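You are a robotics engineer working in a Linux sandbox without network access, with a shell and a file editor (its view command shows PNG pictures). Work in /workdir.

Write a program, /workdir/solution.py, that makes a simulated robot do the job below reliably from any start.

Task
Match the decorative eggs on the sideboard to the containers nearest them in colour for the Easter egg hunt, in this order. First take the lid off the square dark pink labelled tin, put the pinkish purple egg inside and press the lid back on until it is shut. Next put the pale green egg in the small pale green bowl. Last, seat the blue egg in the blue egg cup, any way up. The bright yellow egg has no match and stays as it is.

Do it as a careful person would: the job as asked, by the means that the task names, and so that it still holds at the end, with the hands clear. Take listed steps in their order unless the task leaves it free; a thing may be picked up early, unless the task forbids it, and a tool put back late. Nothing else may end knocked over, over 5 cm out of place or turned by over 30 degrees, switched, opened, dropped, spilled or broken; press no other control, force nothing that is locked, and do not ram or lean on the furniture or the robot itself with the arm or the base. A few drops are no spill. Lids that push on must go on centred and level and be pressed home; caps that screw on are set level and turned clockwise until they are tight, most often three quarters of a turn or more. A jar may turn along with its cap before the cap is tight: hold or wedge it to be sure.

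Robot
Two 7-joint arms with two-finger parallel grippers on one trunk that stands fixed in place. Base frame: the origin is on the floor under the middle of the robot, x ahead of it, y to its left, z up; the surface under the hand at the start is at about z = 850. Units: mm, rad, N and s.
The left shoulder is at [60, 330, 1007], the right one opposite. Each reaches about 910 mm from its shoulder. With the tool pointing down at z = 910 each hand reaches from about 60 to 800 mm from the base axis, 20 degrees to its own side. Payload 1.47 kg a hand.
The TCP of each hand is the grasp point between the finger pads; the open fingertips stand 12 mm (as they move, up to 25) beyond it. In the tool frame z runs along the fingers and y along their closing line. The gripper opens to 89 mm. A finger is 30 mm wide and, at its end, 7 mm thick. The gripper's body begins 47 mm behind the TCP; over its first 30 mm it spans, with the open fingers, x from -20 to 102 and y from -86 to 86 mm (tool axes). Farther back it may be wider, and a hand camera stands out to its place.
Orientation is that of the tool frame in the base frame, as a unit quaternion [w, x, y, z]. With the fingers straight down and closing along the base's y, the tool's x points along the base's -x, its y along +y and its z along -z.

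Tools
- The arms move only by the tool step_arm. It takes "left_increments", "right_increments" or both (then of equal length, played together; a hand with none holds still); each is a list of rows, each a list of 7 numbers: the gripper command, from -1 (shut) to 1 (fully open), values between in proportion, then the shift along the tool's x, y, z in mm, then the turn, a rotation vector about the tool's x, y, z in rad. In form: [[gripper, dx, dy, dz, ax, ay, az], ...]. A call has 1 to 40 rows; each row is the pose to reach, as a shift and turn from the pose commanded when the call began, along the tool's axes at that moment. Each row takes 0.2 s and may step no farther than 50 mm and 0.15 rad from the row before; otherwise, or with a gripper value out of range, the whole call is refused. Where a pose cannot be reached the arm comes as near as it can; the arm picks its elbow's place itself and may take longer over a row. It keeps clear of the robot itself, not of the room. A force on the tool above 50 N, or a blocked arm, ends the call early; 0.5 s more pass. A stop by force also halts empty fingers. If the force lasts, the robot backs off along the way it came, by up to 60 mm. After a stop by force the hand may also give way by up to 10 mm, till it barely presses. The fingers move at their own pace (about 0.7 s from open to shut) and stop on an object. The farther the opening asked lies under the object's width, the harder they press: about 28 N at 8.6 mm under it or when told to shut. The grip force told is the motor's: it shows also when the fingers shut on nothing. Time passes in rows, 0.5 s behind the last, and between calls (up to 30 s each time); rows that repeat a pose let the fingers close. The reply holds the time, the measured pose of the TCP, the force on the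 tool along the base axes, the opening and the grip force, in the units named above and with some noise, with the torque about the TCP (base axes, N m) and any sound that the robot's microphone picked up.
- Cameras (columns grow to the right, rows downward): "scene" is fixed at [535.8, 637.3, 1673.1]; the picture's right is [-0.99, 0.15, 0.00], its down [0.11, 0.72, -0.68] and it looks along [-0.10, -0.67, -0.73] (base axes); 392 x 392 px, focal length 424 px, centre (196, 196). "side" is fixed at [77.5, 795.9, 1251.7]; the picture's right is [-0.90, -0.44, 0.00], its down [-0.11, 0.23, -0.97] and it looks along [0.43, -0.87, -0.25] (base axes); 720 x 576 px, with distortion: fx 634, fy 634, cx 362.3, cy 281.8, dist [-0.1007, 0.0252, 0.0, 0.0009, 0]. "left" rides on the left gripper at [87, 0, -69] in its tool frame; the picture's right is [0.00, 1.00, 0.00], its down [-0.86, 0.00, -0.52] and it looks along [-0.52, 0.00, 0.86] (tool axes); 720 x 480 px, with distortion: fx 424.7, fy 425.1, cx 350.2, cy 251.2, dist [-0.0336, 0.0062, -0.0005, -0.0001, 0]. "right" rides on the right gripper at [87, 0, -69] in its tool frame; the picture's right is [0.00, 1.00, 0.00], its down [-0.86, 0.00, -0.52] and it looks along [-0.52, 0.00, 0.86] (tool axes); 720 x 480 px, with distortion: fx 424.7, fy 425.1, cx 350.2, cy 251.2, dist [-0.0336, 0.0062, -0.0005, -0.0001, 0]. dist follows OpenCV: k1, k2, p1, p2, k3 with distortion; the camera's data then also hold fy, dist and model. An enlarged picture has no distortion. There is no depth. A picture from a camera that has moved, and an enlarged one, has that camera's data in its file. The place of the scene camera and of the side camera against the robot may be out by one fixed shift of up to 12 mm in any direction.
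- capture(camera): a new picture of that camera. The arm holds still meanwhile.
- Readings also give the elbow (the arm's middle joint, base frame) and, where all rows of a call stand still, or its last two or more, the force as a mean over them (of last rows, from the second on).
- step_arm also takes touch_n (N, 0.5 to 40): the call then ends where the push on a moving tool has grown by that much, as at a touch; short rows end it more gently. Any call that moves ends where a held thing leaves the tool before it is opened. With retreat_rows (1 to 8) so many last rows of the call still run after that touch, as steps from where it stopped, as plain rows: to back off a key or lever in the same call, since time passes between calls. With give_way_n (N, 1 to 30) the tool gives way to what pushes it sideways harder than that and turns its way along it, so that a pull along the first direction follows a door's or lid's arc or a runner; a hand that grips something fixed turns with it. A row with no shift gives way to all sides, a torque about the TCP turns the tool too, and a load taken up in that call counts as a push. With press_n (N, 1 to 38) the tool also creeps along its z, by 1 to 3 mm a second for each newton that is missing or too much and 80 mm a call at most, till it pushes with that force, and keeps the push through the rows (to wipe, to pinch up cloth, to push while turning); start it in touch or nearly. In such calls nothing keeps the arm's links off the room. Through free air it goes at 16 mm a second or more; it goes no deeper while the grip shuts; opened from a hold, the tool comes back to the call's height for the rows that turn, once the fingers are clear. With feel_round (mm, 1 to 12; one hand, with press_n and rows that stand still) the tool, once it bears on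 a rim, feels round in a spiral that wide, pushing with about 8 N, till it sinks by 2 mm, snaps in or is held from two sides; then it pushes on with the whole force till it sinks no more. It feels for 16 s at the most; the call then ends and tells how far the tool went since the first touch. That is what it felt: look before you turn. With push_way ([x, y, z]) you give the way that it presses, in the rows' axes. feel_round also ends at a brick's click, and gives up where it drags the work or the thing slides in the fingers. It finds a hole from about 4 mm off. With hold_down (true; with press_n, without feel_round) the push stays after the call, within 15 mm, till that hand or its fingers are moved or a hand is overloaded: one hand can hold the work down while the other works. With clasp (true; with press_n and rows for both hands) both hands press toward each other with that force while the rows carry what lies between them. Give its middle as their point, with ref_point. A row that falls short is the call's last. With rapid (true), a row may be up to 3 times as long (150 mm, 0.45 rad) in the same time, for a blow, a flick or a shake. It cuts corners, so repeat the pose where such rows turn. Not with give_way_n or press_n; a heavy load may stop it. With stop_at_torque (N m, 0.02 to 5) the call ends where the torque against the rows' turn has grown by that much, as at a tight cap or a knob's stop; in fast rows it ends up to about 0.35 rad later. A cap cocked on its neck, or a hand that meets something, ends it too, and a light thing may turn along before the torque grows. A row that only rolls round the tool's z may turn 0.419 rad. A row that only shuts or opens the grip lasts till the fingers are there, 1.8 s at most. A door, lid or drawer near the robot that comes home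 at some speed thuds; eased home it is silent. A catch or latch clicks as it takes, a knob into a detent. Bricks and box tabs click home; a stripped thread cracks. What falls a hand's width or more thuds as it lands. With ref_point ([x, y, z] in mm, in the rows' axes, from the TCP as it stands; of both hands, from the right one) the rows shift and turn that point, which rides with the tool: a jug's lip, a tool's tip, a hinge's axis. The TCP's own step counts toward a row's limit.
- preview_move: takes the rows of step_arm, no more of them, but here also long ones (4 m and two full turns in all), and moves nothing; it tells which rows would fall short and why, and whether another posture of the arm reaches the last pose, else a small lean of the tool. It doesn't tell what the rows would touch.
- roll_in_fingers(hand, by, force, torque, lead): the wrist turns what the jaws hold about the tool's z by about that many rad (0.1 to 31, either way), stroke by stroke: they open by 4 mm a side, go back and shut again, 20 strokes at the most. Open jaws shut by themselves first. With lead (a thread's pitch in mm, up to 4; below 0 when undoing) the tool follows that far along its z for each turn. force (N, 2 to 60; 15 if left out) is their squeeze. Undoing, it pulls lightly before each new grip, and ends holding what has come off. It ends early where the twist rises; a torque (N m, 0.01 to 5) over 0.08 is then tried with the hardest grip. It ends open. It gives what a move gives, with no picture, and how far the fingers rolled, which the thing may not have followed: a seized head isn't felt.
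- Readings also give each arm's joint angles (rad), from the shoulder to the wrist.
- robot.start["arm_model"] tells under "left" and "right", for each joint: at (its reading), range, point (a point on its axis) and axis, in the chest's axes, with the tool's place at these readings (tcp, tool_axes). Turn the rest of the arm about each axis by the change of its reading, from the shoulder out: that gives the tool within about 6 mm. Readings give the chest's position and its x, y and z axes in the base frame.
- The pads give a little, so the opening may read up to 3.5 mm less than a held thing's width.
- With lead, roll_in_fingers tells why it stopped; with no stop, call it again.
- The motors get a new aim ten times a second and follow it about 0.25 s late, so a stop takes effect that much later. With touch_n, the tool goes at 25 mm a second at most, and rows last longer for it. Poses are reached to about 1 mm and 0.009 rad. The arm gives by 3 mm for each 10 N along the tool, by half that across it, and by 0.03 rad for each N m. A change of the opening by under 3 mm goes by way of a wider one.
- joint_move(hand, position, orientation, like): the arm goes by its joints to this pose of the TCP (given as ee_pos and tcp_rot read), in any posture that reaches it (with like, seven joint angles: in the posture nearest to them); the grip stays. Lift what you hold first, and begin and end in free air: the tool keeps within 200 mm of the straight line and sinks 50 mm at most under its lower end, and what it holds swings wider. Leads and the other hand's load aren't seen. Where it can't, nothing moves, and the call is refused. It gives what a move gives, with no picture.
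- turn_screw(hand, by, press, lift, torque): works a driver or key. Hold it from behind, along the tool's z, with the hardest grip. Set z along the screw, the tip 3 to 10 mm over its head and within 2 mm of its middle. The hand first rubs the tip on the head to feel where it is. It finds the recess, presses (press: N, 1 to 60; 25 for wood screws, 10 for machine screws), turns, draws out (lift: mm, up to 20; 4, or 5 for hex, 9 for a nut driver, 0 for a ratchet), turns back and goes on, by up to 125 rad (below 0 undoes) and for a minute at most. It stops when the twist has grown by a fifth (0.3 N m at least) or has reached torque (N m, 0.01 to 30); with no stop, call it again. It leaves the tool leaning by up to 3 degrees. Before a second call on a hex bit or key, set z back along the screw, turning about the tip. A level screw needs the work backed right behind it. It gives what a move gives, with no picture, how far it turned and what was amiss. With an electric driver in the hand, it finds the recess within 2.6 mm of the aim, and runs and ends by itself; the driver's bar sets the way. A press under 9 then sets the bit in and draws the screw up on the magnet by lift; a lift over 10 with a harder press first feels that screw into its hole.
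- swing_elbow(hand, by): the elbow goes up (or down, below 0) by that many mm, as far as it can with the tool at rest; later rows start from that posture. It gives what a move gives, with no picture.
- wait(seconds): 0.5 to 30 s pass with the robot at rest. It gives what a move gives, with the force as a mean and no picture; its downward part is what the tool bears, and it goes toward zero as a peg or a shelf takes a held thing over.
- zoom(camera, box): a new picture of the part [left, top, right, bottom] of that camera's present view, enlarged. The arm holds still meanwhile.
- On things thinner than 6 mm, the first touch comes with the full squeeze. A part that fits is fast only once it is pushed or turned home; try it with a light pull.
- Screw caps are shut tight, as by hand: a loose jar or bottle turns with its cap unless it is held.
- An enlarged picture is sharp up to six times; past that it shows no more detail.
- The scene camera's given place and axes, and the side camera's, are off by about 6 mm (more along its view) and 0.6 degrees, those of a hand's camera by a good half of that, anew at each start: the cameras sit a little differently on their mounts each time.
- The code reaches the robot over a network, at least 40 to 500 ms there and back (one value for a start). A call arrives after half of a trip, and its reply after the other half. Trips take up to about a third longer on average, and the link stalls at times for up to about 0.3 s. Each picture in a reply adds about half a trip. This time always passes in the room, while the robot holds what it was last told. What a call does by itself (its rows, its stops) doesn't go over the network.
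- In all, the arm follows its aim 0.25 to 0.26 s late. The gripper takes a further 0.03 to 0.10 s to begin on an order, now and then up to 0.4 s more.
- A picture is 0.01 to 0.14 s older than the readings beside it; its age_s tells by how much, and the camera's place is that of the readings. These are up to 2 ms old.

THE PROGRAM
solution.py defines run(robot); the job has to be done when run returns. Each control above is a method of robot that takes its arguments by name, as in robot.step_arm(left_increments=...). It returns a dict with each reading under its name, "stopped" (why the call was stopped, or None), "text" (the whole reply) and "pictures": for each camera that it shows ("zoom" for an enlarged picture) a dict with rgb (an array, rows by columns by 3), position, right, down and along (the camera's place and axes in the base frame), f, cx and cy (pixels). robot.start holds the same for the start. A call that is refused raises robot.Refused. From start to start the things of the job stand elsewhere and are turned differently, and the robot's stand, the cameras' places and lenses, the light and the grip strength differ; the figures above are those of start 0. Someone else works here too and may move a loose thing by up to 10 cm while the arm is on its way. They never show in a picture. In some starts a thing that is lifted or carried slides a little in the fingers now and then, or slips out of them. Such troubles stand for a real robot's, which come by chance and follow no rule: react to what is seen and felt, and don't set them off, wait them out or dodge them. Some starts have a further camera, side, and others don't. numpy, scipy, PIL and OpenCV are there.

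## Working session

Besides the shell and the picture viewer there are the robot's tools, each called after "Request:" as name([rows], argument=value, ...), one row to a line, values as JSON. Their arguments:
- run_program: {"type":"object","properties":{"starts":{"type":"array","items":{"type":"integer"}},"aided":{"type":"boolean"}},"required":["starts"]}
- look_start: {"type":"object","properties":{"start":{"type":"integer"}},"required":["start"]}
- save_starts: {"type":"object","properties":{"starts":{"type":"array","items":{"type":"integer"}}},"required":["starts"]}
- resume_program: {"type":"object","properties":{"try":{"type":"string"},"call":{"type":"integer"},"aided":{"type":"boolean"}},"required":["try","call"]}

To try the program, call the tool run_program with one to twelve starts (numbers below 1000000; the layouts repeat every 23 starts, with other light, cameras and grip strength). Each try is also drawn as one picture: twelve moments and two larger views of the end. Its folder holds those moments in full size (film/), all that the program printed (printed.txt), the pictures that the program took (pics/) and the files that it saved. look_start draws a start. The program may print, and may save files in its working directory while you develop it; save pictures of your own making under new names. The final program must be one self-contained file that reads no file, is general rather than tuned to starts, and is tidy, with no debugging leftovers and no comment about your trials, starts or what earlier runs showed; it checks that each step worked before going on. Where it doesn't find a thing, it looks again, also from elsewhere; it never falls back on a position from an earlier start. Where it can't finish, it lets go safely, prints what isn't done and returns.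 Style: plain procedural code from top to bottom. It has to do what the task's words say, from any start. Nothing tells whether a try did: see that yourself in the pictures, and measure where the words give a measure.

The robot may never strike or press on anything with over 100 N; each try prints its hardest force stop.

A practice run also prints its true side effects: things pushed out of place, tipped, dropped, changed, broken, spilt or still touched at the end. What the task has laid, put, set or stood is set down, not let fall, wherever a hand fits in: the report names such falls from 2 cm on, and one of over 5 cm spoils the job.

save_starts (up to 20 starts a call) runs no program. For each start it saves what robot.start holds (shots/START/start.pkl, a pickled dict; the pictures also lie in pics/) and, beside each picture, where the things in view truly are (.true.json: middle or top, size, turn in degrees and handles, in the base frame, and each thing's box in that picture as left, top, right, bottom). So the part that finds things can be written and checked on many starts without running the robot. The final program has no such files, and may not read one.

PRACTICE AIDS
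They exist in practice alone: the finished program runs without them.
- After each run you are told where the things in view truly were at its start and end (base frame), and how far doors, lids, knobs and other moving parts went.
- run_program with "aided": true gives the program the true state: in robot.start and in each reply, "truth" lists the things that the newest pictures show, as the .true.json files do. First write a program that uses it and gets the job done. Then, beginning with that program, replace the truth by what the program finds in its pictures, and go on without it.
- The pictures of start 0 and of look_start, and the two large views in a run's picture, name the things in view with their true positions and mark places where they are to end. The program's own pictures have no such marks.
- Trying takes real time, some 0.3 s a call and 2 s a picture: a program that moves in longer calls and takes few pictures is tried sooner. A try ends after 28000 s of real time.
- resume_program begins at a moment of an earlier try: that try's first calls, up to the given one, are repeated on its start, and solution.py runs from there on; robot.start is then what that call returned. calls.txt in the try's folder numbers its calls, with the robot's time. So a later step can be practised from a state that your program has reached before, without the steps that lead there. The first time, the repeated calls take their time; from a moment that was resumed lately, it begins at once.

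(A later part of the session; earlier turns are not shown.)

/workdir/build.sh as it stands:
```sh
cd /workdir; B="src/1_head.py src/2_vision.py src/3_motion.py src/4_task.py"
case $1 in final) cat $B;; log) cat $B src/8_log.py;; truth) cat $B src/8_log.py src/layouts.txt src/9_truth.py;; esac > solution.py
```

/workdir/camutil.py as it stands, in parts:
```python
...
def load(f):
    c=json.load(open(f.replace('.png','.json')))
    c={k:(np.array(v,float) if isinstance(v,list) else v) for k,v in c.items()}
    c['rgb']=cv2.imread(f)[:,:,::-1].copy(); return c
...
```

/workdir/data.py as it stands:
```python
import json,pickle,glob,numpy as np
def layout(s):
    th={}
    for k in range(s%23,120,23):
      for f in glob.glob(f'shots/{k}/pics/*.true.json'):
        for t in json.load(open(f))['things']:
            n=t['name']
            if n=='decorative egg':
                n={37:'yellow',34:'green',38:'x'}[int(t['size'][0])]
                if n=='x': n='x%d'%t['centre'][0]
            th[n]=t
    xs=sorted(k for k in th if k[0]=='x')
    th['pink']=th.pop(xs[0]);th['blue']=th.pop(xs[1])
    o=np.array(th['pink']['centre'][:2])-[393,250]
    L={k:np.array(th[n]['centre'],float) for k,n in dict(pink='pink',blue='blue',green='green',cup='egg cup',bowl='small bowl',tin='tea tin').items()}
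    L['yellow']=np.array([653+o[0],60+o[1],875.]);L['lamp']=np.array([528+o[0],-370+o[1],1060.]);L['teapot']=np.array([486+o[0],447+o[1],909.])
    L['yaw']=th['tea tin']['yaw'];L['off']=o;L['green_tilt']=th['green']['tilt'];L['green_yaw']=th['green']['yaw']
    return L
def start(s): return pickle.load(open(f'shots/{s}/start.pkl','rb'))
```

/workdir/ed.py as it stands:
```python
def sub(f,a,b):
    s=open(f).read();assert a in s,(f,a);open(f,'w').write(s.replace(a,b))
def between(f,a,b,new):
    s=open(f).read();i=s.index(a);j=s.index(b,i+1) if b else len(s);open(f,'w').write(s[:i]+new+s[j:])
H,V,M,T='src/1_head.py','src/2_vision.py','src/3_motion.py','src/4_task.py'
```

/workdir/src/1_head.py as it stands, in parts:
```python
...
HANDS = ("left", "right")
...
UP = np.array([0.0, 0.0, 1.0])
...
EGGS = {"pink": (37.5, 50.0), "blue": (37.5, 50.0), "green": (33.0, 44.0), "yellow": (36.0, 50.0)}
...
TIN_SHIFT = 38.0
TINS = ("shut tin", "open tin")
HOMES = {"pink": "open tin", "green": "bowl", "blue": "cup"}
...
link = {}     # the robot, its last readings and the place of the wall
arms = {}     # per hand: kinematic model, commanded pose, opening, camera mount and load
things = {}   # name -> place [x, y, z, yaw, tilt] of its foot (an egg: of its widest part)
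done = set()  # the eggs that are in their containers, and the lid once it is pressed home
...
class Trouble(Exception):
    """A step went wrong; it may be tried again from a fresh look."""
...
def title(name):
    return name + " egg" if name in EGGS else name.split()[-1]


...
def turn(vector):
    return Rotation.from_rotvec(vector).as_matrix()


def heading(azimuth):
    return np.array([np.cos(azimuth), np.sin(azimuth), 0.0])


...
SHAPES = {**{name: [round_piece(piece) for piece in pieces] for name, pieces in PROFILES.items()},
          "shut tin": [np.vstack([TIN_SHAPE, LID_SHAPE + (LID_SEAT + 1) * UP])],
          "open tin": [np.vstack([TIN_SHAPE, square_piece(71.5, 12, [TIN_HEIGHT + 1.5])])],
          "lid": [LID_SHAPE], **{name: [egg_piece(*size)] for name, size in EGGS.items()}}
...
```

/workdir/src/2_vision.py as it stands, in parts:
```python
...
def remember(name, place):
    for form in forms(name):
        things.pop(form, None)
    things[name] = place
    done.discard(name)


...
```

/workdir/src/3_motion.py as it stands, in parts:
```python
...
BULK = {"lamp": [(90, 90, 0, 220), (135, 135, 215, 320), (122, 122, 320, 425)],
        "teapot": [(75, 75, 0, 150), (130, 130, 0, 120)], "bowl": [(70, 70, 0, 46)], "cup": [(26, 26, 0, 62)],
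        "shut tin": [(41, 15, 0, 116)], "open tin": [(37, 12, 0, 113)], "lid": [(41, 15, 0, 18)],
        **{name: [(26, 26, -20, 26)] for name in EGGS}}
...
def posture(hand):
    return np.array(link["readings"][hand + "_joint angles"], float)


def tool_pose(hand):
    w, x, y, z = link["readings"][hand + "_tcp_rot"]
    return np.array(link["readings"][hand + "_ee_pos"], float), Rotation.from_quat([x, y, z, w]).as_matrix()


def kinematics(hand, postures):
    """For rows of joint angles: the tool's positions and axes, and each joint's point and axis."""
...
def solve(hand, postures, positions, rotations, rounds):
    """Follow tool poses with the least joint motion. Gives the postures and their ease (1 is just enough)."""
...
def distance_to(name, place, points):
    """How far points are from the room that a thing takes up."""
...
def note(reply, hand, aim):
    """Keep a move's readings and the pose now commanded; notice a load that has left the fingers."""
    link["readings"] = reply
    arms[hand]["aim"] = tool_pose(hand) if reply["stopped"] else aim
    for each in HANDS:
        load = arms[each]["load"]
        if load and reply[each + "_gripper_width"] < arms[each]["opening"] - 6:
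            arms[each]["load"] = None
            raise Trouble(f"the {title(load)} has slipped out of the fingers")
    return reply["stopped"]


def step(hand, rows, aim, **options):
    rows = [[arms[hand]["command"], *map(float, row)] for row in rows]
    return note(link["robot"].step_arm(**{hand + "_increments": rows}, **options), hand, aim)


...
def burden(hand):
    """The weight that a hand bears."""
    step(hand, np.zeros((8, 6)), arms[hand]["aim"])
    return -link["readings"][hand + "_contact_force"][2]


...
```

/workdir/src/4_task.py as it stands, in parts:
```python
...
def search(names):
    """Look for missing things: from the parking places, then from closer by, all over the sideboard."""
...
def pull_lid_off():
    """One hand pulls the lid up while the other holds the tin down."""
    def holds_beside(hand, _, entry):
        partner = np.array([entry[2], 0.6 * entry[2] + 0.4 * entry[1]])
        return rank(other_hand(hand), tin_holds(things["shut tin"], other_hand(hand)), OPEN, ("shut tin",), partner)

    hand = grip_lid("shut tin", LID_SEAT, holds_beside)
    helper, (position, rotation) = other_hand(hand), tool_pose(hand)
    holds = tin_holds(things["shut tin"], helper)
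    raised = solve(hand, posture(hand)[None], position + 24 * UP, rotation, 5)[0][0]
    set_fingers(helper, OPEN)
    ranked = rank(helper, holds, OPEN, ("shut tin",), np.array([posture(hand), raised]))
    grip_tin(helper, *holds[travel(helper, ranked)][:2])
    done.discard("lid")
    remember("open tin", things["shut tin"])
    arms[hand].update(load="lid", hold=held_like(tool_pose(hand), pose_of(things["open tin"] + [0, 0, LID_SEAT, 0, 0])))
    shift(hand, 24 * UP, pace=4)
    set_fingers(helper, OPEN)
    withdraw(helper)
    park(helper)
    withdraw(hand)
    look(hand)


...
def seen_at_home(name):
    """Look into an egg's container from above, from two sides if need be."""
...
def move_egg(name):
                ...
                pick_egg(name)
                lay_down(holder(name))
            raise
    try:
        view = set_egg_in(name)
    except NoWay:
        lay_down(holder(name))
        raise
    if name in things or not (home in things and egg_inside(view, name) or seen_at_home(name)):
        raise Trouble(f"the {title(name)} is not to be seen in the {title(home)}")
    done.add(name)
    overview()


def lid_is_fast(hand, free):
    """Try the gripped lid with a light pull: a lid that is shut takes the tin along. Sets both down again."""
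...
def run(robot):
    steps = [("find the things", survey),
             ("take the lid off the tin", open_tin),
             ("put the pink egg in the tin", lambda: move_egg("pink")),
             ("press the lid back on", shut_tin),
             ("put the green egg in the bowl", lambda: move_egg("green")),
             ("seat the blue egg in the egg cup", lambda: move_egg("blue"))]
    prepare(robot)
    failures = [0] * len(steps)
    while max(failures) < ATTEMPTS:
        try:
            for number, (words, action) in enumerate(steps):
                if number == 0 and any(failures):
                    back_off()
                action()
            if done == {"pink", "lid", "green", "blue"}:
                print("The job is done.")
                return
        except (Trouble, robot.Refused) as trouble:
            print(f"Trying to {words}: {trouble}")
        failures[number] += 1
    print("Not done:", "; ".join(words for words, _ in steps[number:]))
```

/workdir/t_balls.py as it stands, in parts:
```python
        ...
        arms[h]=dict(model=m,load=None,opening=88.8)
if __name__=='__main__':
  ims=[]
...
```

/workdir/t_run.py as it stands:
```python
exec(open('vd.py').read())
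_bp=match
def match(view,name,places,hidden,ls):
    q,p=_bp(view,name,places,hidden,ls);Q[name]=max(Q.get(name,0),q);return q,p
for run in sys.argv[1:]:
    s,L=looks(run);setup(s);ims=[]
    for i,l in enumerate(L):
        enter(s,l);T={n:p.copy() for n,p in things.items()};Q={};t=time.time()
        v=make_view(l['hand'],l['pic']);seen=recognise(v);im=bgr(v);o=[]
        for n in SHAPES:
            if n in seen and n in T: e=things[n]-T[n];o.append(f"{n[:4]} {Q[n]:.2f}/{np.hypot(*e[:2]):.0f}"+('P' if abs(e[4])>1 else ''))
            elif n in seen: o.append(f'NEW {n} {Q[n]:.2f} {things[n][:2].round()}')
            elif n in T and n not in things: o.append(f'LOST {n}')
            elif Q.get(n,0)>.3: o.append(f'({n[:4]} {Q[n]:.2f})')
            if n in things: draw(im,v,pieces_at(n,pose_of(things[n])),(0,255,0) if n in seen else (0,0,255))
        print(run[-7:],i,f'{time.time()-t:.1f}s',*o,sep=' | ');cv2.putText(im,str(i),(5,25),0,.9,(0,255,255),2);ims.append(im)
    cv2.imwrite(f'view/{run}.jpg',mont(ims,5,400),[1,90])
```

```bash
cd /workdir && python3 - <<'E'
from ed import *
sub(V,'    done.discard(name)\n','    done.discard("lid" if name == "open tin" else name)\n')
sub(T,'''    done.discard("lid")
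    remember("open tin"''','''    remember("open tin"''')
sub(T,'''    if name in things or not (home in things and egg_inside(view, name) or seen_at_home(name)):
        raise Trouble(f"the {title(name)} is not to be seen in the {title(home)}")
    done.add(name)
''','''    if name in things or not (home in things and egg_inside(view, name) or seen_at_home(name)):
        search([name])
        if name in things:
            raise Trouble(f"the {title(name)} did not stay in the {title(home)}")
        print(f"The {title(name)} was let go in the {title(home)}; it does not show there, nor anywhere else.")
    done.add(name)
''')
E
cat > fake.py <<'E'
"""kinematic stand-in robot for planner and recovery tests"""
import sys,time,pickle
exec(''.join(open('src/'+f).read() for f in('1_head.py','2_vision.py','3_motion.py','4_task.py')))
from data import *
np.set_printoptions(precision=2,suppress=True,linewidth=170)
TT=pickle.load(open('tt.pkl','rb'))
W={};HELD={};INS=set()
def free_near(n,p0,lo,hi):
    for _ in range(200):
        p=p0.copy();p[:2]+=G.uniform(lo,hi)*heading(G.uniform(0,7))[:2];p[3]+=G.uniform(-1,1)*(1 if n not in EGGS else 3)
        r=BULK[n][0][0]
        if link['wall']-460+r+10<p[0]<link['wall']-r-5 and all(distance_to(m,W[m],np.array([*p[:2],865]))>r+15 for m in W if m!=n): return p
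    return p0
def lie(n,c): return np.array([*c[:2],850+EGGS[n][0]/2,0,np.pi/2]) if n in EGGS else np.array([*c[:2],850,0,0.])
class Fake:
    class Refused(Exception): pass
    def __init__(s,n): s.start=start(n);s.r=dict(s.start);s.r['stopped']=None;s.n=0;s.hops=0;s.slip=JIT and G.random()<.4 and G.integers(1,14)
    def wait(s,seconds): pass
    def put(s,h,q):
        p,R=kinematics(h,q[None])[:2];x,y,z,w=Rotation.from_matrix(R[0]).as_quat()
        s.r=dict(s.r);s.r.update({h+'_joint angles':q,h+'_ee_pos':p[0],h+'_tcp_rot':[w,x,y,z],h+'_contact_force':[0,0,0],'stopped':None});s.n+=1;return s.r
    def joint_move(s,hand,position,orientation,like):
        s.hops+=1;n=arms[hand]['load']
        if n and s.slip:
            s.slip-=1
            if not s.slip: W[n]=free_near(n,lie(n,position),20,150);s.r[hand+'_gripper_width']=20;LOG.append(f'[slip {n} {W[n][:2].round()}]')
        return s.put(hand,np.array(like))
    def step_arm(s,**k):
        h='left' if 'left_increments' in k else 'right';rows=np.array(k[h+'_increments']);p,R=tool_pose(h);q=posture(h)[None];stop=None
        if k.get('touch_n',0)>5 or k.get('touch_n')==2 and rows[-1,1:4]@R[2]<-26: rows[:,1:]*=.5 if k['touch_n']==2 else .25;stop='touch'
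        for r in rows: q,e=solve(h,q,p+R@r[1:4],R@turn(r[4:]),5)
        if e[0]<.4: LOG.append(f'low ease {e[0]:.1f}')
        w=(rows[-1,0]+1)*44.5
        if len(rows)==3 and not abs(rows[:,1:]).any():
            if w<s.r[h+'_gripper_width']:
              for n,pl in W.items():
                if np.linalg.norm(pl[:2]-p[:2])<45 and p[2]<975 and (n in EGGS or n in('shut tin','lid')): w=max(w,EGGS[n][0] if n in EGGS else 82 if p[2]>950 or n=='lid' else 74)
            s.r[h+'_gripper_width']=w
        r=s.put(h,q[0]);r['stopped']=stop;return r
def fit_mount(*a): return 0,0
def colour_cast(*a): return 0
def make_view(*a): return None
def find_wall(v): return TT[S%23][1]
def recognise(v):
    things.clear();things.update({n:p.copy() for n,p in W.items()})
def look(hand):
    recognise(0);return {'seen':set(things)}
def egg_inside(v,n): return n in INS
def lid_is_fast(hand,free): W['shut tin']=W.pop('open tin');return True
def take_up(hand,name,place,f=take_up): del W[name];f(hand,name,place)
def grip_tin(*a,f=grip_tin): f(*a);W['open tin']=W.pop('shut tin')
def set_fingers(hand,o,f=set_fingers):
    n=arms[hand]['load'];p,R=tool_pose(hand)
    if n:
        c=p+R@arms[hand]['hold'][0];A=R@arms[hand]['hold'][1]
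        if n in EGGS and np.linalg.norm(c[:2]-W[HOMES[n]][:2])<5: INS.add(n)
        elif c[2]<890:
            W[n]=lie(n,c);W[n][3]=np.arctan2(A[1,0],A[0,0]) if n=='lid' else np.arctan2(A[1,2],A[0,2]);LOG.append(f'laid {n[0]}')
        elif n!='lid': LOG.append('DROPPED')
    return f(hand,o)
def make_room(n,f=make_room):
    LOG.append('ROOM');g=globals();old=g['look']
    def lk(h):
        if tool_pose(h)[0][2]<1100 and not arms[h]['way out']: W['shut tin']=things['shut tin']
        return old(h)
    g['look']=lk
    try: f(n)
    finally: g['look']=old
def approach(hands,name,*a,f=approach,**k):
    global MOVE
    if name==MOVE: W[name]=free_near(name,W[name],50,100);LOG.append(f'[moved {name} {W[name][:2].round()}]');MOVE=None
    hand,end=f(hands,name,*a,**k);R=end[1];h=np.cross(R[:,1],UP)
    az=np.degrees(np.arctan2(-h[1],-h[0]));pitch=np.degrees(np.arctan2(-R[2,2],R[2,0]))
    LOG.append(f'{name[:2]}:{hand[0]}{az:.0f}/{pitch:.0f}'+('s' if name=='cup' and np.linalg.norm(arms[hand]['aim'][0]-end[0])<80 else ''));return hand,end
import builtins
def print(*a):
    if 'is done' not in a[0]: LOG.append('!! '+' '.join(map(str,a)).split(': ',1)[-1] if 'Not done' not in a[0] else 'FAILED')
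if __name__=='__main__':
    JIT=int(sys.argv[1])
    for S in (map(int,sys.argv[2:]) if sys.argv[2:] else range(23)):
        G=np.random.default_rng(S+1000*JIT);W.clear();INS.clear();W.update({n:p.copy() for n,p in TT[S%23][0].items()})
        MOVE=G.choice(['pink','blue','green','cup','bowl','shut tin']) if JIT else None
        LOG=[];t=time.time();r=Fake(S);run(r);builtins.print(S,f'{time.time()-t:.0f}s',r.n,r.hops,*LOG,flush=True)
E
cat > fk_all.sh <<'E'
export OMP_NUM_THREADS=1; python3 fake.py $1 $(seq 0 11) > /tmp/a.txt 2>&1 & python3 fake.py $1 $(seq 12 22) > /tmp/b.txt 2>&1; wait; cat /tmp/a.txt /tmp/b.txt | cut -c1-330
E
time bash fk_all.sh 0
```

```text
0 35s 226 167 sh:r-80/90 laid l pi:l-90/90 op:l-125/90 li:l-120/90 op:l-170/90 gr:l-60/65 bo:l-45/75 bl:l-90/115 cu:l-90/25 !! the blue egg has slipped out of the fingers !! the blue egg is nowhere to be seen !! the blue egg is nowhere to be seen !! the blue egg is nowhere to be seen !! the blue egg is nowhere to be seen FAILED
1 28s 218 160 sh:r-89/90 laid l pi:l-90/90 op:l-134/90 li:r150/90 op:r-179/90 gr:l-45/75 bo:l-0/75 bl:l-90/115 cu:l-90/25 !! the blue egg has slipped out of the fingers !! the blue egg is nowhere to be seen !! the blue egg is nowhere to be seen !! the blue egg is nowhere to be seen !! the blue egg is nowhere to be seen FAILED
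2 37s 238 171 sh:r-68/100 laid l pi:r-90/90 op:r-113/90 li:r60/90 op:r22/90 ROOM sh:r112/90 !! there is no room for a hand at the green egg gr:l170/115 bo:l-120/75 bl:l-90/105 cu:l-135/25 !! the blue egg has slipped out of the fingers !! the blue egg is nowhere to be seen !! the blue egg is nowhere to be seen !! the blue egg is 
3 34s 222 164 sh:r-83/90 laid l pi:l-90/90 op:l-38/90 li:r150/90 op:r97/90 gr:l-150/75 bo:l-105/75 bl:l-90/115 cu:l-105/25 !! the blue egg has slipped out of the fingers !! the blue egg is nowhere to be seen !! the blue egg is nowhere to be seen !! the blue egg is nowhere to be seen !! the blue egg is nowhere to be seen FAILED
4 31s 221 162 sh:r-93/90 laid l pi:r-90/90 op:r-48/90 li:r150/90 op:r177/90 gr:l-60/65 bo:l-30/75 bl:l-90/115 cu:l-60/25 !! the blue egg has slipped out of the fingers !! the blue egg is nowhere to be seen !! the blue egg is nowhere to be seen !! the blue egg is nowhere to be seen !! the blue egg is nowhere to be seen FAILED
5 24s 85 36 sh:r-8/90 laid l pi:l-90/90 op:l-53/90 li:l180/100 op:l172/100 gr:l-90/65 bo:l-60/65 laid g !! the green egg did not stay in the bowl ROOM !! there is no room for a hand at the green egg ROOM !! there is no room for a hand at the green egg ROOM !! there is no room for a hand at the green egg ROOM !! there is no room 
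6 22s 85 36 sh:r-119/90 laid l pi:r90/70 op:r106/90 li:r120/90 op:r151/90 gr:r45/115 bo:r30/55 laid g !! the green egg did not stay in the bowl ROOM !! there is no room for a hand at the green egg ROOM !! there is no room for a hand at the green egg ROOM !! there is no room for a hand at the green egg ROOM !! there is no room fo
7 23s 87 38 sh:r-54/100 laid l pi:r-90/90 op:r-99/90 li:r120/90 op:r126/90 gr:r15/75 bo:r45/65 laid g !! the green egg did not stay in the bowl ROOM !! there is no room for a hand at the green egg ROOM !! there is no room for a hand at the green egg ROOM !! there is no room for a hand at the green egg ROOM !! there is no room fo
8 33s 218 159 sh:r127/80 laid l pi:r-90/100 op:r-98/90 li:r60/90 op:r37/90 gr:l-75/75 bo:l-60/75 bl:l-90/115 cu:l90/25 !! the blue egg has slipped out of the fingers !! the blue egg is nowhere to be seen !! the blue egg is nowhere to be seen !! the blue egg is nowhere to be seen !! the blue egg is nowhere to be seen FAILED
9 30s 219 161 sh:r-27/100 laid l pi:l-90/90 op:l-162/90 li:r180/90 op:r153/90 gr:l-120/45 bo:l-105/75 bl:l-90/115 cu:l-105/25 !! the blue egg has slipped out of the fingers !! the blue egg is nowhere to be seen !! the blue egg is nowhere to be seen !! the blue egg is nowhere to be seen !! the blue egg is nowhere to be seen FAILE
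10 26s 87 38 sh:r-58/90 laid l pi:l-90/90 op:l-103/90 li:l-90/80 op:l-58/80 gr:r60/115 bo:r60/65 laid g !! the green egg did not stay in the bowl ROOM !! there is no room for a hand at the green egg ROOM !! there is no room for a hand at the green egg ROOM !! there is no room for a hand at the green egg ROOM !! there is no room 
11 30s 224 165 sh:l17/90 laid l pi:l-90/90 op:l-118/90 li:l-150/90 op:l-163/90 gr:l-60/65 bo:l-30/75 bl:l-90/115 cu:l-105/25 !! the blue egg has slipped out of the fingers !! the blue egg is nowhere to be seen !! the blue egg is nowhere to be seen !! the blue egg is nowhere to be seen !! the blue egg is nowhere to be seen FAILED
12 34s 210 151 sh:r-139/90 laid l pi:r-90/90 op:r-94/90 li:r-180/90 op:r131/90 gr:l-105/65 bo:l-90/75 bl:r90/105 cu:r135/25 !! the blue egg has slipped out of the fingers !! the blue egg is nowhere to be seen !! the blue egg is nowhere to be seen !! the blue egg is nowhere to be seen !! the blue egg is nowhere to be seen FAILED
13 36s 239 180 sh:r-96/90 laid l pi:r-90/90 op:r-51/90 li:r120/90 op:r84/90 gr:l-135/75 bo:l-90/75 bl:l-90/115 cu:l-90/25 !! the blue egg has slipped out of the fingers !! the blue egg is nowhere to be seen !! the blue egg is nowhere to be seen !! the blue egg is nowhere to be seen !! the blue egg is nowhere to be seen FAILED
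14 35s 232 173 sh:r-5/100 laid l pi:r-90/90 op:r-140/90 li:r-30/70 op:r-95/70 gr:l-45/75 bo:l-30/75 bl:l-90/115 cu:l-150/25 !! the blue egg has slipped out of the fingers !! the blue egg is nowhere to be seen !! the blue egg is nowhere to be seen !! the blue egg is nowhere to be seen !! the blue egg is nowhere to be seen FAILED
15 31s 208 150 sh:r-159/90 laid l pi:l-90/90 op:l-114/90 li:r150/90 op:r-159/90 gr:l-105/75 bo:l-105/75 bl:l-90/115 cu:l-150/25 !! the blue egg has slipped out of the fingers !! the blue egg is nowhere to be seen !! the blue egg is nowhere to be seen !! the blue egg is nowhere to be seen !! the blue egg is nowhere to be seen FAI
16 31s 223 164 sh:r7/90 laid l pi:r-90/90 op:r-128/90 li:r-150/90 op:r97/90 gr:l-105/75 bo:l-90/75 bl:l-90/125 cu:l-165/35 !! the blue egg has slipped out of the fingers !! the blue egg is nowhere to be seen !! the blue egg is nowhere to be seen !! the blue egg is nowhere to be seen !! the blue egg is nowhere to be seen FAILED
17 23s 83 34 sh:r-127/90 laid l pi:r90/70 op:r98/90 li:r180/90 op:r143/90 gr:l-105/75 bo:l-75/65 laid g !! the green egg did not stay in the bowl ROOM !! there is no room for a hand at the green egg ROOM !! there is no room for a hand at the green egg ROOM !! there is no room for a hand at the green egg ROOM !! there is no room 
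18 36s 230 172 sh:r-20/90 laid l pi:l-90/90 op:l-65/90 li:r180/90 op:r160/90 gr:l-75/65 bo:l-60/75 bl:l-90/115 cu:l-105/25 !! the blue egg has slipped out of the fingers !! the blue egg is nowhere to be seen !! the blue egg is nowhere to be seen !! the blue egg is nowhere to be seen !! the blue egg is nowhere to be seen FAILED
19 35s 217 158 sh:r-111/90 laid l pi:l-90/90 op:l-156/90 li:l-120/80 op:l-111/80 gr:l-75/65 bo:l-60/75 bl:l-90/105 cu:l-150/15 !! the blue egg has slipped out of the fingers !! the blue egg is nowhere to be seen !! the blue egg is nowhere to be seen !! the blue egg is nowhere to be seen !! the blue egg is nowhere to be seen FAIL
20 47s 222 164 sh:r-152/90 laid l pi:l-90/90 op:l-107/90 !! the left arm has no free way li:r-60/90 op:r118/90 gr:l-120/75 bo:l-105/75 bl:l-90/115 cu:l-150/25 !! the blue egg has slipped out of the fingers !! the blue egg is nowhere to be seen !! the blue egg is nowhere to be seen !! the blue egg is nowhere to be seen !! the blu
21 32s 246 188 sh:r-82/90 laid l pi:l-90/90 op:l-127/90 li:r30/90 op:r98/90 gr:l-120/75 bo:l-75/75 bl:l-90/125 cu:l-30/35 !! the blue egg has slipped out of the fingers !! the blue egg is nowhere to be seen !! the blue egg is nowhere to be seen !! the blue egg is nowhere to be seen !! the blue egg is nowhere to be seen FAILED
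22 28s 233 174 sh:r-24/90 laid l pi:r90/70 op:r111/90 li:r120/90 op:r156/90 gr:l-105/45 bo:l-90/75 bl:l90/105 cu:l-15/15 !! the blue egg has slipped out of the fingers !! the blue egg is nowhere to be seen !! the blue egg is nowhere to be seen !! the blue egg is nowhere to be seen !! the blue egg is nowhere to be seen FAILED
real	6m7.803s
user	11m51.938s
sys	0m2.308s
```

```bash
cd /workdir && python3 - <<'E'
from ed import *
sub('fake.py',"if len(rows)==3 and not abs(rows[:,1:]).any():","if sys._getframe(2).f_code.co_name=='set_fingers':")
sub('fake.py',"or k.get('touch_n')==2 and rows[-1,1:4]@R[2]<-26:","or k.get('touch_n')==2 and sys._getframe(3).f_code.co_name=='lay_down':")
E
cat > src/8_log.py <<'E'


# ---- development only
import pickle, time, traceback, sys
np.set_printoptions(precision=1, suppress=True, linewidth=200)
LOGF = []
def say(*a):
    with open('log.txt', 'a') as f: _print(f"{link['readings']['clock']:6.1f}", *a, file=f)
_print = print
def print(*a): _print(f"[{link['readings']['clock']:.0f}]", *a); say('PRINT', *a)
def note(reply, hand, aim, _f=note):
    link['readings'] = reply
    ex = [l[:200].replace('the force on the tool changed by as much as was asked','touch') for l in reply['text'].split('\n') if not l.startswith(('left', 'right', 'clock', 'chest', 'stops so'))]
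    fr = sys._getframe(1)
    while fr.f_code.co_name in ('step', 'hop', 'glide', 'shift', 'travel'): fr = fr.f_back
    say(link['robot'].n, fr.f_code.co_name, hand[0], np.array(reply[hand + '_ee_pos']), 'e', np.array(reply[hand + '_ee_pos']) - aim[0], 'F', np.array(reply[hand + '_contact_force']), 'w', reply[hand + '_gripper_width'], *ex)
    return _f(reply, hand, aim)
class Tap:
    def __init__(s, r): s.r = r; s.start = r.start; s.Refused = r.Refused; s.n = 0
    def __getattr__(s, n):
        def call(**k):
            try: rep = getattr(s.r, n)(**k)
            except s.Refused as e: say('REFUSED', n, str(e), k if n == 'joint_move' else '', posture(k['hand']).tolist() if 'hand' in k else ''); _print('refused', n, str(e)[:60]); raise
            s.n += 1; return rep
        return call
    def capture(s, camera):
        rep = s.r.capture(camera=camera); k = dict(rep['pictures'][camera]); s.n += 1
        k['png'] = cv2.imencode('.png', k.pop('rgb'))[1]
        LOGF.append(dict(hand=camera, pic=k, truth=rep.get('truth'), things={n: p.copy() for n, p in things.items()}, link={a: b for a, b in link.items() if a not in ('robot', 'readings')},
                         readings={a: b for a, b in link['readings'].items() if a not in ('pictures', 'truth')},
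                         arms={h: dict(arms[h]) for h in HANDS}, call=s.n))
        return rep
def look(hand, _f=look):
    old = {n: p.copy() for n, p in things.items()}; h0 = arms[hand].get('hold'); v = _f(hand); o = []
    LOGF[-1].update(after={n: p.copy() for n, p in things.items()}, seen=v['seen'], hold=arms[hand].get('hold'), why=sys._getframe(1).f_code.co_name)
    for n in SHAPES:
        if n in things and n not in old: o.append(f'NEW {n} {things[n][:2]}')
        elif n in old and n not in things: o.append(f'LOST {n}')
        elif n in v['seen']:
            d = np.linalg.norm((things[n] - old[n])[:2]); o.append(n[:4] + (f'{d:.0f}' if d < 12 else f' MOVED {d:.0f} to {things[n][:2]}'))
            if d >= 12: _print(f"[{link['readings']['clock']:.0f}] moved", n, round(d))
    if arms[hand]['load']:
        h = arms[hand]['hold']; o.append(f"hold {h[0]} d {h[0] - h0[0]} {np.degrees(Rotation.from_matrix(h[1] @ h0[1].T).as_rotvec())}")
    say('LOOK', len(LOGF) - 1, hand[0], LOGF[-1]['why'], *o)
    return v
def egg_inside(view, name, _f=egg_inside):
    r = _f(view, name); say('INSIDE', name, r)
    if not r: _print('not seen inside', name)
    return r
def run(robot, _f=run):
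    try: _f(Tap(robot))
    finally:
        pickle.dump(LOGF, open('looks.pkl', 'wb')); print('cpu', round(time.process_time()), 'calls', link['robot'].n, 'taps', sum('press_lid' in l for l in open('log.txt')))
E
bash build.sh log; OMP_NUM_THREADS=1 python3 fake.py 0 5
```

```text
5 19s 104 45 sh:r-8/90 laid l pi:l-90/90 op:l-53/90 li:l180/100 op:l172/100 gr:l-90/65 bo:l-60/65 bl:l-90/105 cu:l-0/15
```

Request:
run_program(starts=[7,1,2], aided=true)

```text
start 7: the program ran to its end; ended at 454 s after 280 calls; force stops 0; side effects: tea tin/cap is still touched; picture: runs/017_start7/film.png
truly, at the start (base frame, mm): tea tin middle [455.0, -215.0, 906.0], turned 126.0 degrees; decorative egg middle [443.0, 150.0, 868.0], turned -180.0 degrees; decorative egg middle [687.0, -216.0, 872.0], turned -163.0 degrees; small bowl middle [653.0, 96.0, 873.0], turned 158.0 degrees; decorative egg middle [513.0, 50.0, 868.0], turned -180.0 degrees; egg cup middle [432.0, 49.0, 881.0], turned 150.0 degrees; lid middle [455.0, -215.0, 957.0], turned 126.0 degrees; table lamp switch middle [494.0, -470.0, 942.0], slid to -0.0 (shut 0.0, open 2.0)
truly, at the end (base frame, mm): tea tin middle [456.0, -214.0, 906.0], turned 126.0 degrees; decorative egg middle [447.0, -208.0, 872.0], turned 164.0 degrees; decorative egg middle [687.0, -216.0, 872.0], turned -163.0 degrees; small bowl middle [653.0, 96.0, 873.0], turned 158.0 degrees; decorative egg middle [513.0, 50.0, 868.0], turned -180.0 degrees; egg cup middle [432.0, 49.0, 881.0], turned 150.0 degrees; lid middle [459.0, -216.0, 972.0], turned 128.0 degrees; table lamp switch middle [494.0, -470.0, 942.0], slid to -0.0 (shut 0.0, open 2.0); table lamp middle [578.0, -470.0, 1060.0], turned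 -90.0 degrees; decorative egg middle [703.0, -40.0, 875.0], turned -180.0 degrees; top right sideboard drawer middle [505.0, -60.0, 669.0], slid to 0.0 (shut 0.0, open 338.0); teapot lid middle [536.0, 347.0, 979.0], turned -120.0 degrees
truly, parts that move: table lamp switch slides from 0 (shut) to 2 (open) mm: -0 at the start, -0 to -0 on the way, -0 at the end; top right sideboard drawer slides from 0 (shut) to 338 (open) mm: 0 at the start, 0 to 0 on the way, 0 at the end; top left sideboard drawer slides from 0 (shut) to 338 (open) mm: 0 at the start, 0 to 0 on the way, 0 at the end
[196] Trying to press the lid back on: the lid does not go over the rim
[261] Trying to press the lid back on: the lid does not go over the rim
[326] Trying to press the lid back on: the lid does not go over the rim
[391] Trying to press the lid back on: the lid does not go over the rim
[454] Trying to press the lid back on: the lid does not go over the rim
[454] Not done: press the lid back on; put the green egg in the bowl; seat the blue egg in the egg cup
[454] cpu 24 calls 280 taps 170

start 1: the program ran to its end; ended at 248 s after 143 calls; force stops 0; side effects: none; picture: runs/017_start1/film.png
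truly, at the start (base frame, mm): tea tin middle [372.0, -86.0, 906.0], turned -179.0 degrees; decorative egg middle [393.0, 250.0, 868.0], turned -180.0 degrees; decorative egg middle [590.0, -170.0, 872.0], turned 103.0 degrees; small bowl middle [607.0, 184.0, 873.0], turned 7.0 degrees; decorative egg middle [463.0, 150.0, 868.0], turned -180.0 degrees; egg cup middle [557.0, -31.0, 881.0], turned -156.0 degrees; lid middle [372.0, -86.0, 957.0], turned -179.0 degrees; table lamp switch middle [444.0, -370.0, 942.0], slid to -0.0 (shut 0.0, open 2.0)
truly, at the end (base frame, mm): tea tin middle [372.0, -85.0, 906.0], turned -179.0 degrees; decorative egg middle [369.0, -74.0, 872.0], turned 158.0 degrees; decorative egg middle [583.0, 196.0, 874.0], turned 95.0 degrees; small bowl middle [607.0, 184.0, 873.0], turned 7.0 degrees; decorative egg middle [558.0, -31.0, 905.0], turned 148.0 degrees; egg cup middle [557.0, -31.0, 881.0], turned -156.0 degrees; lid middle [372.0, -85.0, 957.0], turned 1.0 degrees; table lamp switch middle [444.0, -370.0, 942.0], slid to -0.0 (shut 0.0, open 2.0)
truly, parts that move: table lamp switch slides from 0 (shut) to 2 (open) mm: -0 at the start, -0 to -0 on the way, -0 at the end; top right sideboard drawer slides from 0 (shut) to 338 (open) mm: 0 at the start, 0 to 0 on the way, 0 at the end; right sideboard door turns from 0 (shut) to 108 (open) degrees: 0 at the start, 0 to 0 on the way, 0 at the end; top left sideboard drawer slides from 0 (shut) to 338 (open) mm: 0 at the start, 0 to 0 on the way, 0 at the end
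[247] The job is done.
[247] cpu 40 calls 143 taps 9

start 2: the program ran to its end; ended at 275 s after 170 calls; force stops 0; side effects: none; picture: runs/017_start2/film.png
truly, at the start (base frame, mm): tea tin middle [564.0, -181.0, 906.0], turned 112.0 degrees; decorative egg middle [343.0, 150.0, 868.0], turned 180.0 degrees; decorative egg middle [667.0, -141.0, 866.0], turned 80.0 degrees; small bowl middle [562.0, 95.0, 873.0], turned -137.0 degrees; decorative egg middle [413.0, 50.0, 868.0], turned 180.0 degrees; egg cup middle [319.0, -2.0, 881.0], turned -38.0 degrees; lid middle [564.0, -181.0, 957.0], turned 112.0 degrees; teapot lid middle [436.0, 347.0, 979.0], turned -120.0 degrees; table lamp switch middle [394.0, -470.0, 942.0], slid to -0.0 (shut 0.0, open 2.0); decorative egg middle [603.0, -40.0, 875.0], turned 180.0 degrees; teapot middle [438.0, 350.0, 909.0], turned -120.0 degrees; table lamp middle [478.0, -470.0, 1060.0], turned -90.0 degrees
truly, at the end (base frame, mm): tea tin middle [544.0, -214.0, 906.0], turned 111.0 degrees; decorative egg middle [546.0, -209.0, 872.0], turned 154.0 degrees; decorative egg middle [552.0, 92.0, 873.0], turned 130.0 degrees; small bowl middle [562.0, 95.0, 873.0], turned -137.0 degrees; decorative egg middle [320.0, -2.0, 905.0], turned -179.0 degrees; egg cup middle [319.0, -2.0, 881.0], turned -38.0 degrees; teapot lid middle [436.0, 347.0, 979.0], turned -120.0 degrees; table lamp switch middle [394.0, -470.0, 942.0], slid to -0.0 (shut 0.0, open 2.0); lid middle [544.0, -214.0, 957.0], turned -68.0 degrees; teapot middle [438.0, 350.0, 909.0], turned -120.0 degrees
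truly, parts that move: table lamp switch slides from 0 (shut) to 2 (open) mm: -0 at the start, -0 to -0 on the way, -0 at the end; top right sideboard drawer slides from 0 (shut) to 338 (open) mm: 0 at the start, 0 to 0 on the way, 0 at the end; top left sideboard drawer slides from 0 (shut) to 338 (open) mm: 0 at the start, 0 to 0 on the way, 0 at the end
[175] Trying to put the green egg in the bowl: there is no room for a hand at the green egg
[274] The job is done.
[274] cpu 45 calls 170 taps 9
```

```bash
cd /workdir && ls && ls runs | tail -20 && wc -l src/* && cat src/1_head.py
```

```text
build.sh
camutil.py
data.py
dbg.py
dbg2.py
dev_base.py
ed.py
exp.py
fake.py
fcal.py
fk_all.sh
iktest.py
lst.py
mm.py
mo.pkl
mont.py
mounts.pkl
pics
runs
shots
solution.py
src
start0
t_balls.py
t_col.py
t_mount.py
t_run.py
t_shape.py
t_show.py
t_start.py
tt.pkl
vd.py
view
011_start0
013_start0
014_start0
015_start0
016_start0
016_start12
016_start7
017_start1
017_start2
017_start7
  149 src/1_head.py
  348 src/2_vision.py
  300 src/3_motion.py
  521 src/4_task.py
   53 src/8_log.py
   34 src/9_truth.py
    1 src/layouts.txt
 1406 total
"""Match the decorative eggs to their containers.

The left hand holds the tin while the right hand pulls the lid off and keeps it. The left hand
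lowers the pink egg into the tin, the right hand presses the lid home, and the left hand then sets
the green egg in the bowl and stands the blue egg in the egg cup.

Things are found by fitting their outlines to the pictures of the hand cameras. Every move is first
simulated with a model of the arm and checked against what was found. Units: mm, rad, N.
"""
import itertools

import cv2
import numpy as np
from scipy.sparse.csgraph import dijkstra
from scipy.spatial.distance import cdist
from scipy.spatial.transform import Rotation

HANDS = ("left", "right")
SIDES = {"left": 1, "right": -1}
UP = np.array([0.0, 0.0, 1.0])
TABLE = 850.0
TABLE_DEPTH = 460.0
OPEN = 89.0
TIN_WIDTH, TIN_HEIGHT = 74.0, 113.0
TIN_WEIGHT = 2.7
LID_WIDTH, LID_HEIGHT, LID_SEAT = 82.0, 18.0, 98.0
CUP_HEIGHT = 62.0
BOWL_FLOOR = 6.0
EGGS = {"pink": (37.5, 50.0), "blue": (37.5, 50.0), "green": (33.0, 44.0), "yellow": (36.0, 50.0)}
BLUNT_SHARE = 0.43
ATTEMPTS = 5
TIN_SHIFT = 38.0
TINS = ("shut tin", "open tin")
HOMES = {"pink": "open tin", "green": "bowl", "blue": "cup"}

# Round things as stacks of convex pieces, each a list of (radius, height).
PROFILES = {
    "bowl": [[(32, 0), (46, 8), (61, 25), (69, 46)]],
    "lamp": [[(56, 0), (70, 35), (76, 75), (70, 120), (35, 200)], [(130, 220), (105, 420)]],
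    "teapot": [[(45, 0), (66, 30), (70, 58), (62, 92), (42, 116)]],
    "cup": [[(21, 0), (21, 2), (10, 13)], [(10, 13), (10, 26)], [(10, 26), (18, 31), (23, 39), (25, 62)]],
}

link = {}     # the robot, its last readings and the place of the wall
arms = {}     # per hand: kinematic model, commanded pose, opening, camera mount and load
things = {}   # name -> place [x, y, z, yaw, tilt] of its foot (an egg: of its widest part)
done = set()  # the eggs that are in their containers, and the lid once it is pressed home
chance = np.random.default_rng(0)


class Trouble(Exception):
    """A step went wrong; it may be tried again from a fresh look."""


class NoWay(Trouble):
    """There is no room for a move."""


def holder(name):
    return next((hand for hand in HANDS if arms[hand]["load"] == name), None)


def title(name):
    return name + " egg" if name in EGGS else name.split()[-1]


# ---------------------------------------------------------------- geometry

def turn(vector):
    return Rotation.from_rotvec(vector).as_matrix()


def heading(azimuth):
    return np.array([np.cos(azimuth), np.sin(azimuth), 0.0])


def wrap(angle, period=2 * np.pi):
    return (angle + period / 2) % period - period / 2


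def attitude(place):
    """Axes of a thing: its z leans by the tilt towards the yaw."""
    cy, sy, ct, st = np.cos(place[3]), np.sin(place[3]), np.cos(place[4]), np.sin(place[4])
    return np.array([[cy * ct, -sy, cy * st], [sy * ct, cy, sy * st], [-st, 0.0, ct]])


def fingertip(opening):
    """How far the fingertips stand beyond the TCP; they swing forward as they shut."""
    return np.sqrt(55.0 ** 2 - (opening / 2 - 9.0) ** 2) - 30.0


def round_piece(profile, count=20):
    angles = np.linspace(0, 2 * np.pi, count, endpoint=False)
    return np.array([[r * np.cos(a), r * np.sin(a), z] for r, z in profile for a in angles])


def square_piece(width, corner, heights):
    points = [(width / 2 - corner) * np.sqrt(2) * heading(np.pi / 4 + k * np.pi / 2)
              + corner * heading(k * np.pi / 2 + a) + z * UP
              for z in heights for k in range(4) for a in np.linspace(0, np.pi / 2, 5)]
    return np.array(points)


def egg_piece(width, length):
    profile = [(width / 2 * np.cos(a), length * np.sin(a) * (BLUNT_SHARE if a < 0 else 1 - BLUNT_SHARE))
               for a in np.linspace(-1.45, 1.45, 13)]
    return round_piece(profile, 16)


# What shows of each thing, as convex pieces; the larger things come first.
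LID_SHAPE = np.vstack([square_piece(75.2, 14, [0.5, 17]), square_piece(72.5, 13, [18.5])])
TIN_SHAPE = square_piece(73, 12, [0, LID_SEAT])
SHAPES = {**{name: [round_piece(piece) for piece in pieces] for name, pieces in PROFILES.items()},
          "shut tin": [np.vstack([TIN_SHAPE, LID_SHAPE + (LID_SEAT + 1) * UP])],
          "open tin": [np.vstack([TIN_SHAPE, square_piece(71.5, 12, [TIN_HEIGHT + 1.5])])],
          "lid": [LID_SHAPE], **{name: [egg_piece(*size)] for name, size in EGGS.items()}}


def pose_of(place):
    return place[:3], attitude(place)


def displaced(pose, move):
    return pose[0] + move[:3], turn(move[3:]) @ pose[1]


def held_like(tool, pose):
    """A thing's offset and axes in the tool frame."""
    return tool[1].T @ (pose[0] - tool[0]), tool[1].T @ pose[1]


def pose_gap(pose, other):
    """How unlike two poses are, in mm; a turn counts by the way it makes at 60 mm."""
    return np.linalg.norm(pose[0] - other[0]) + 60 * Rotation.from_matrix(pose[1].T @ other[1]).magnitude()


def pieces_at(name, pose):
    return [pose[0] + piece @ pose[1].T for piece in SHAPES[name]]


def resting_places(name, x, y):
    """The ways in which a thing can rest on the sideboard at x, y."""
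    if name in EGGS:
        width, length = EGGS[name]
        lying = [[x, y, TABLE + width / 2, yaw, np.pi / 2] for yaw in np.arange(8) * np.pi / 4]
        return np.array([[x, y, TABLE + BLUNT_SHARE * length, 0.0, 0.0]] + lying)
    yaws = [0.0] if name in PROFILES else np.arange(6) * np.pi / 12
    return np.array([[x, y, TABLE, yaw, 0.0] for yaw in yaws])
```

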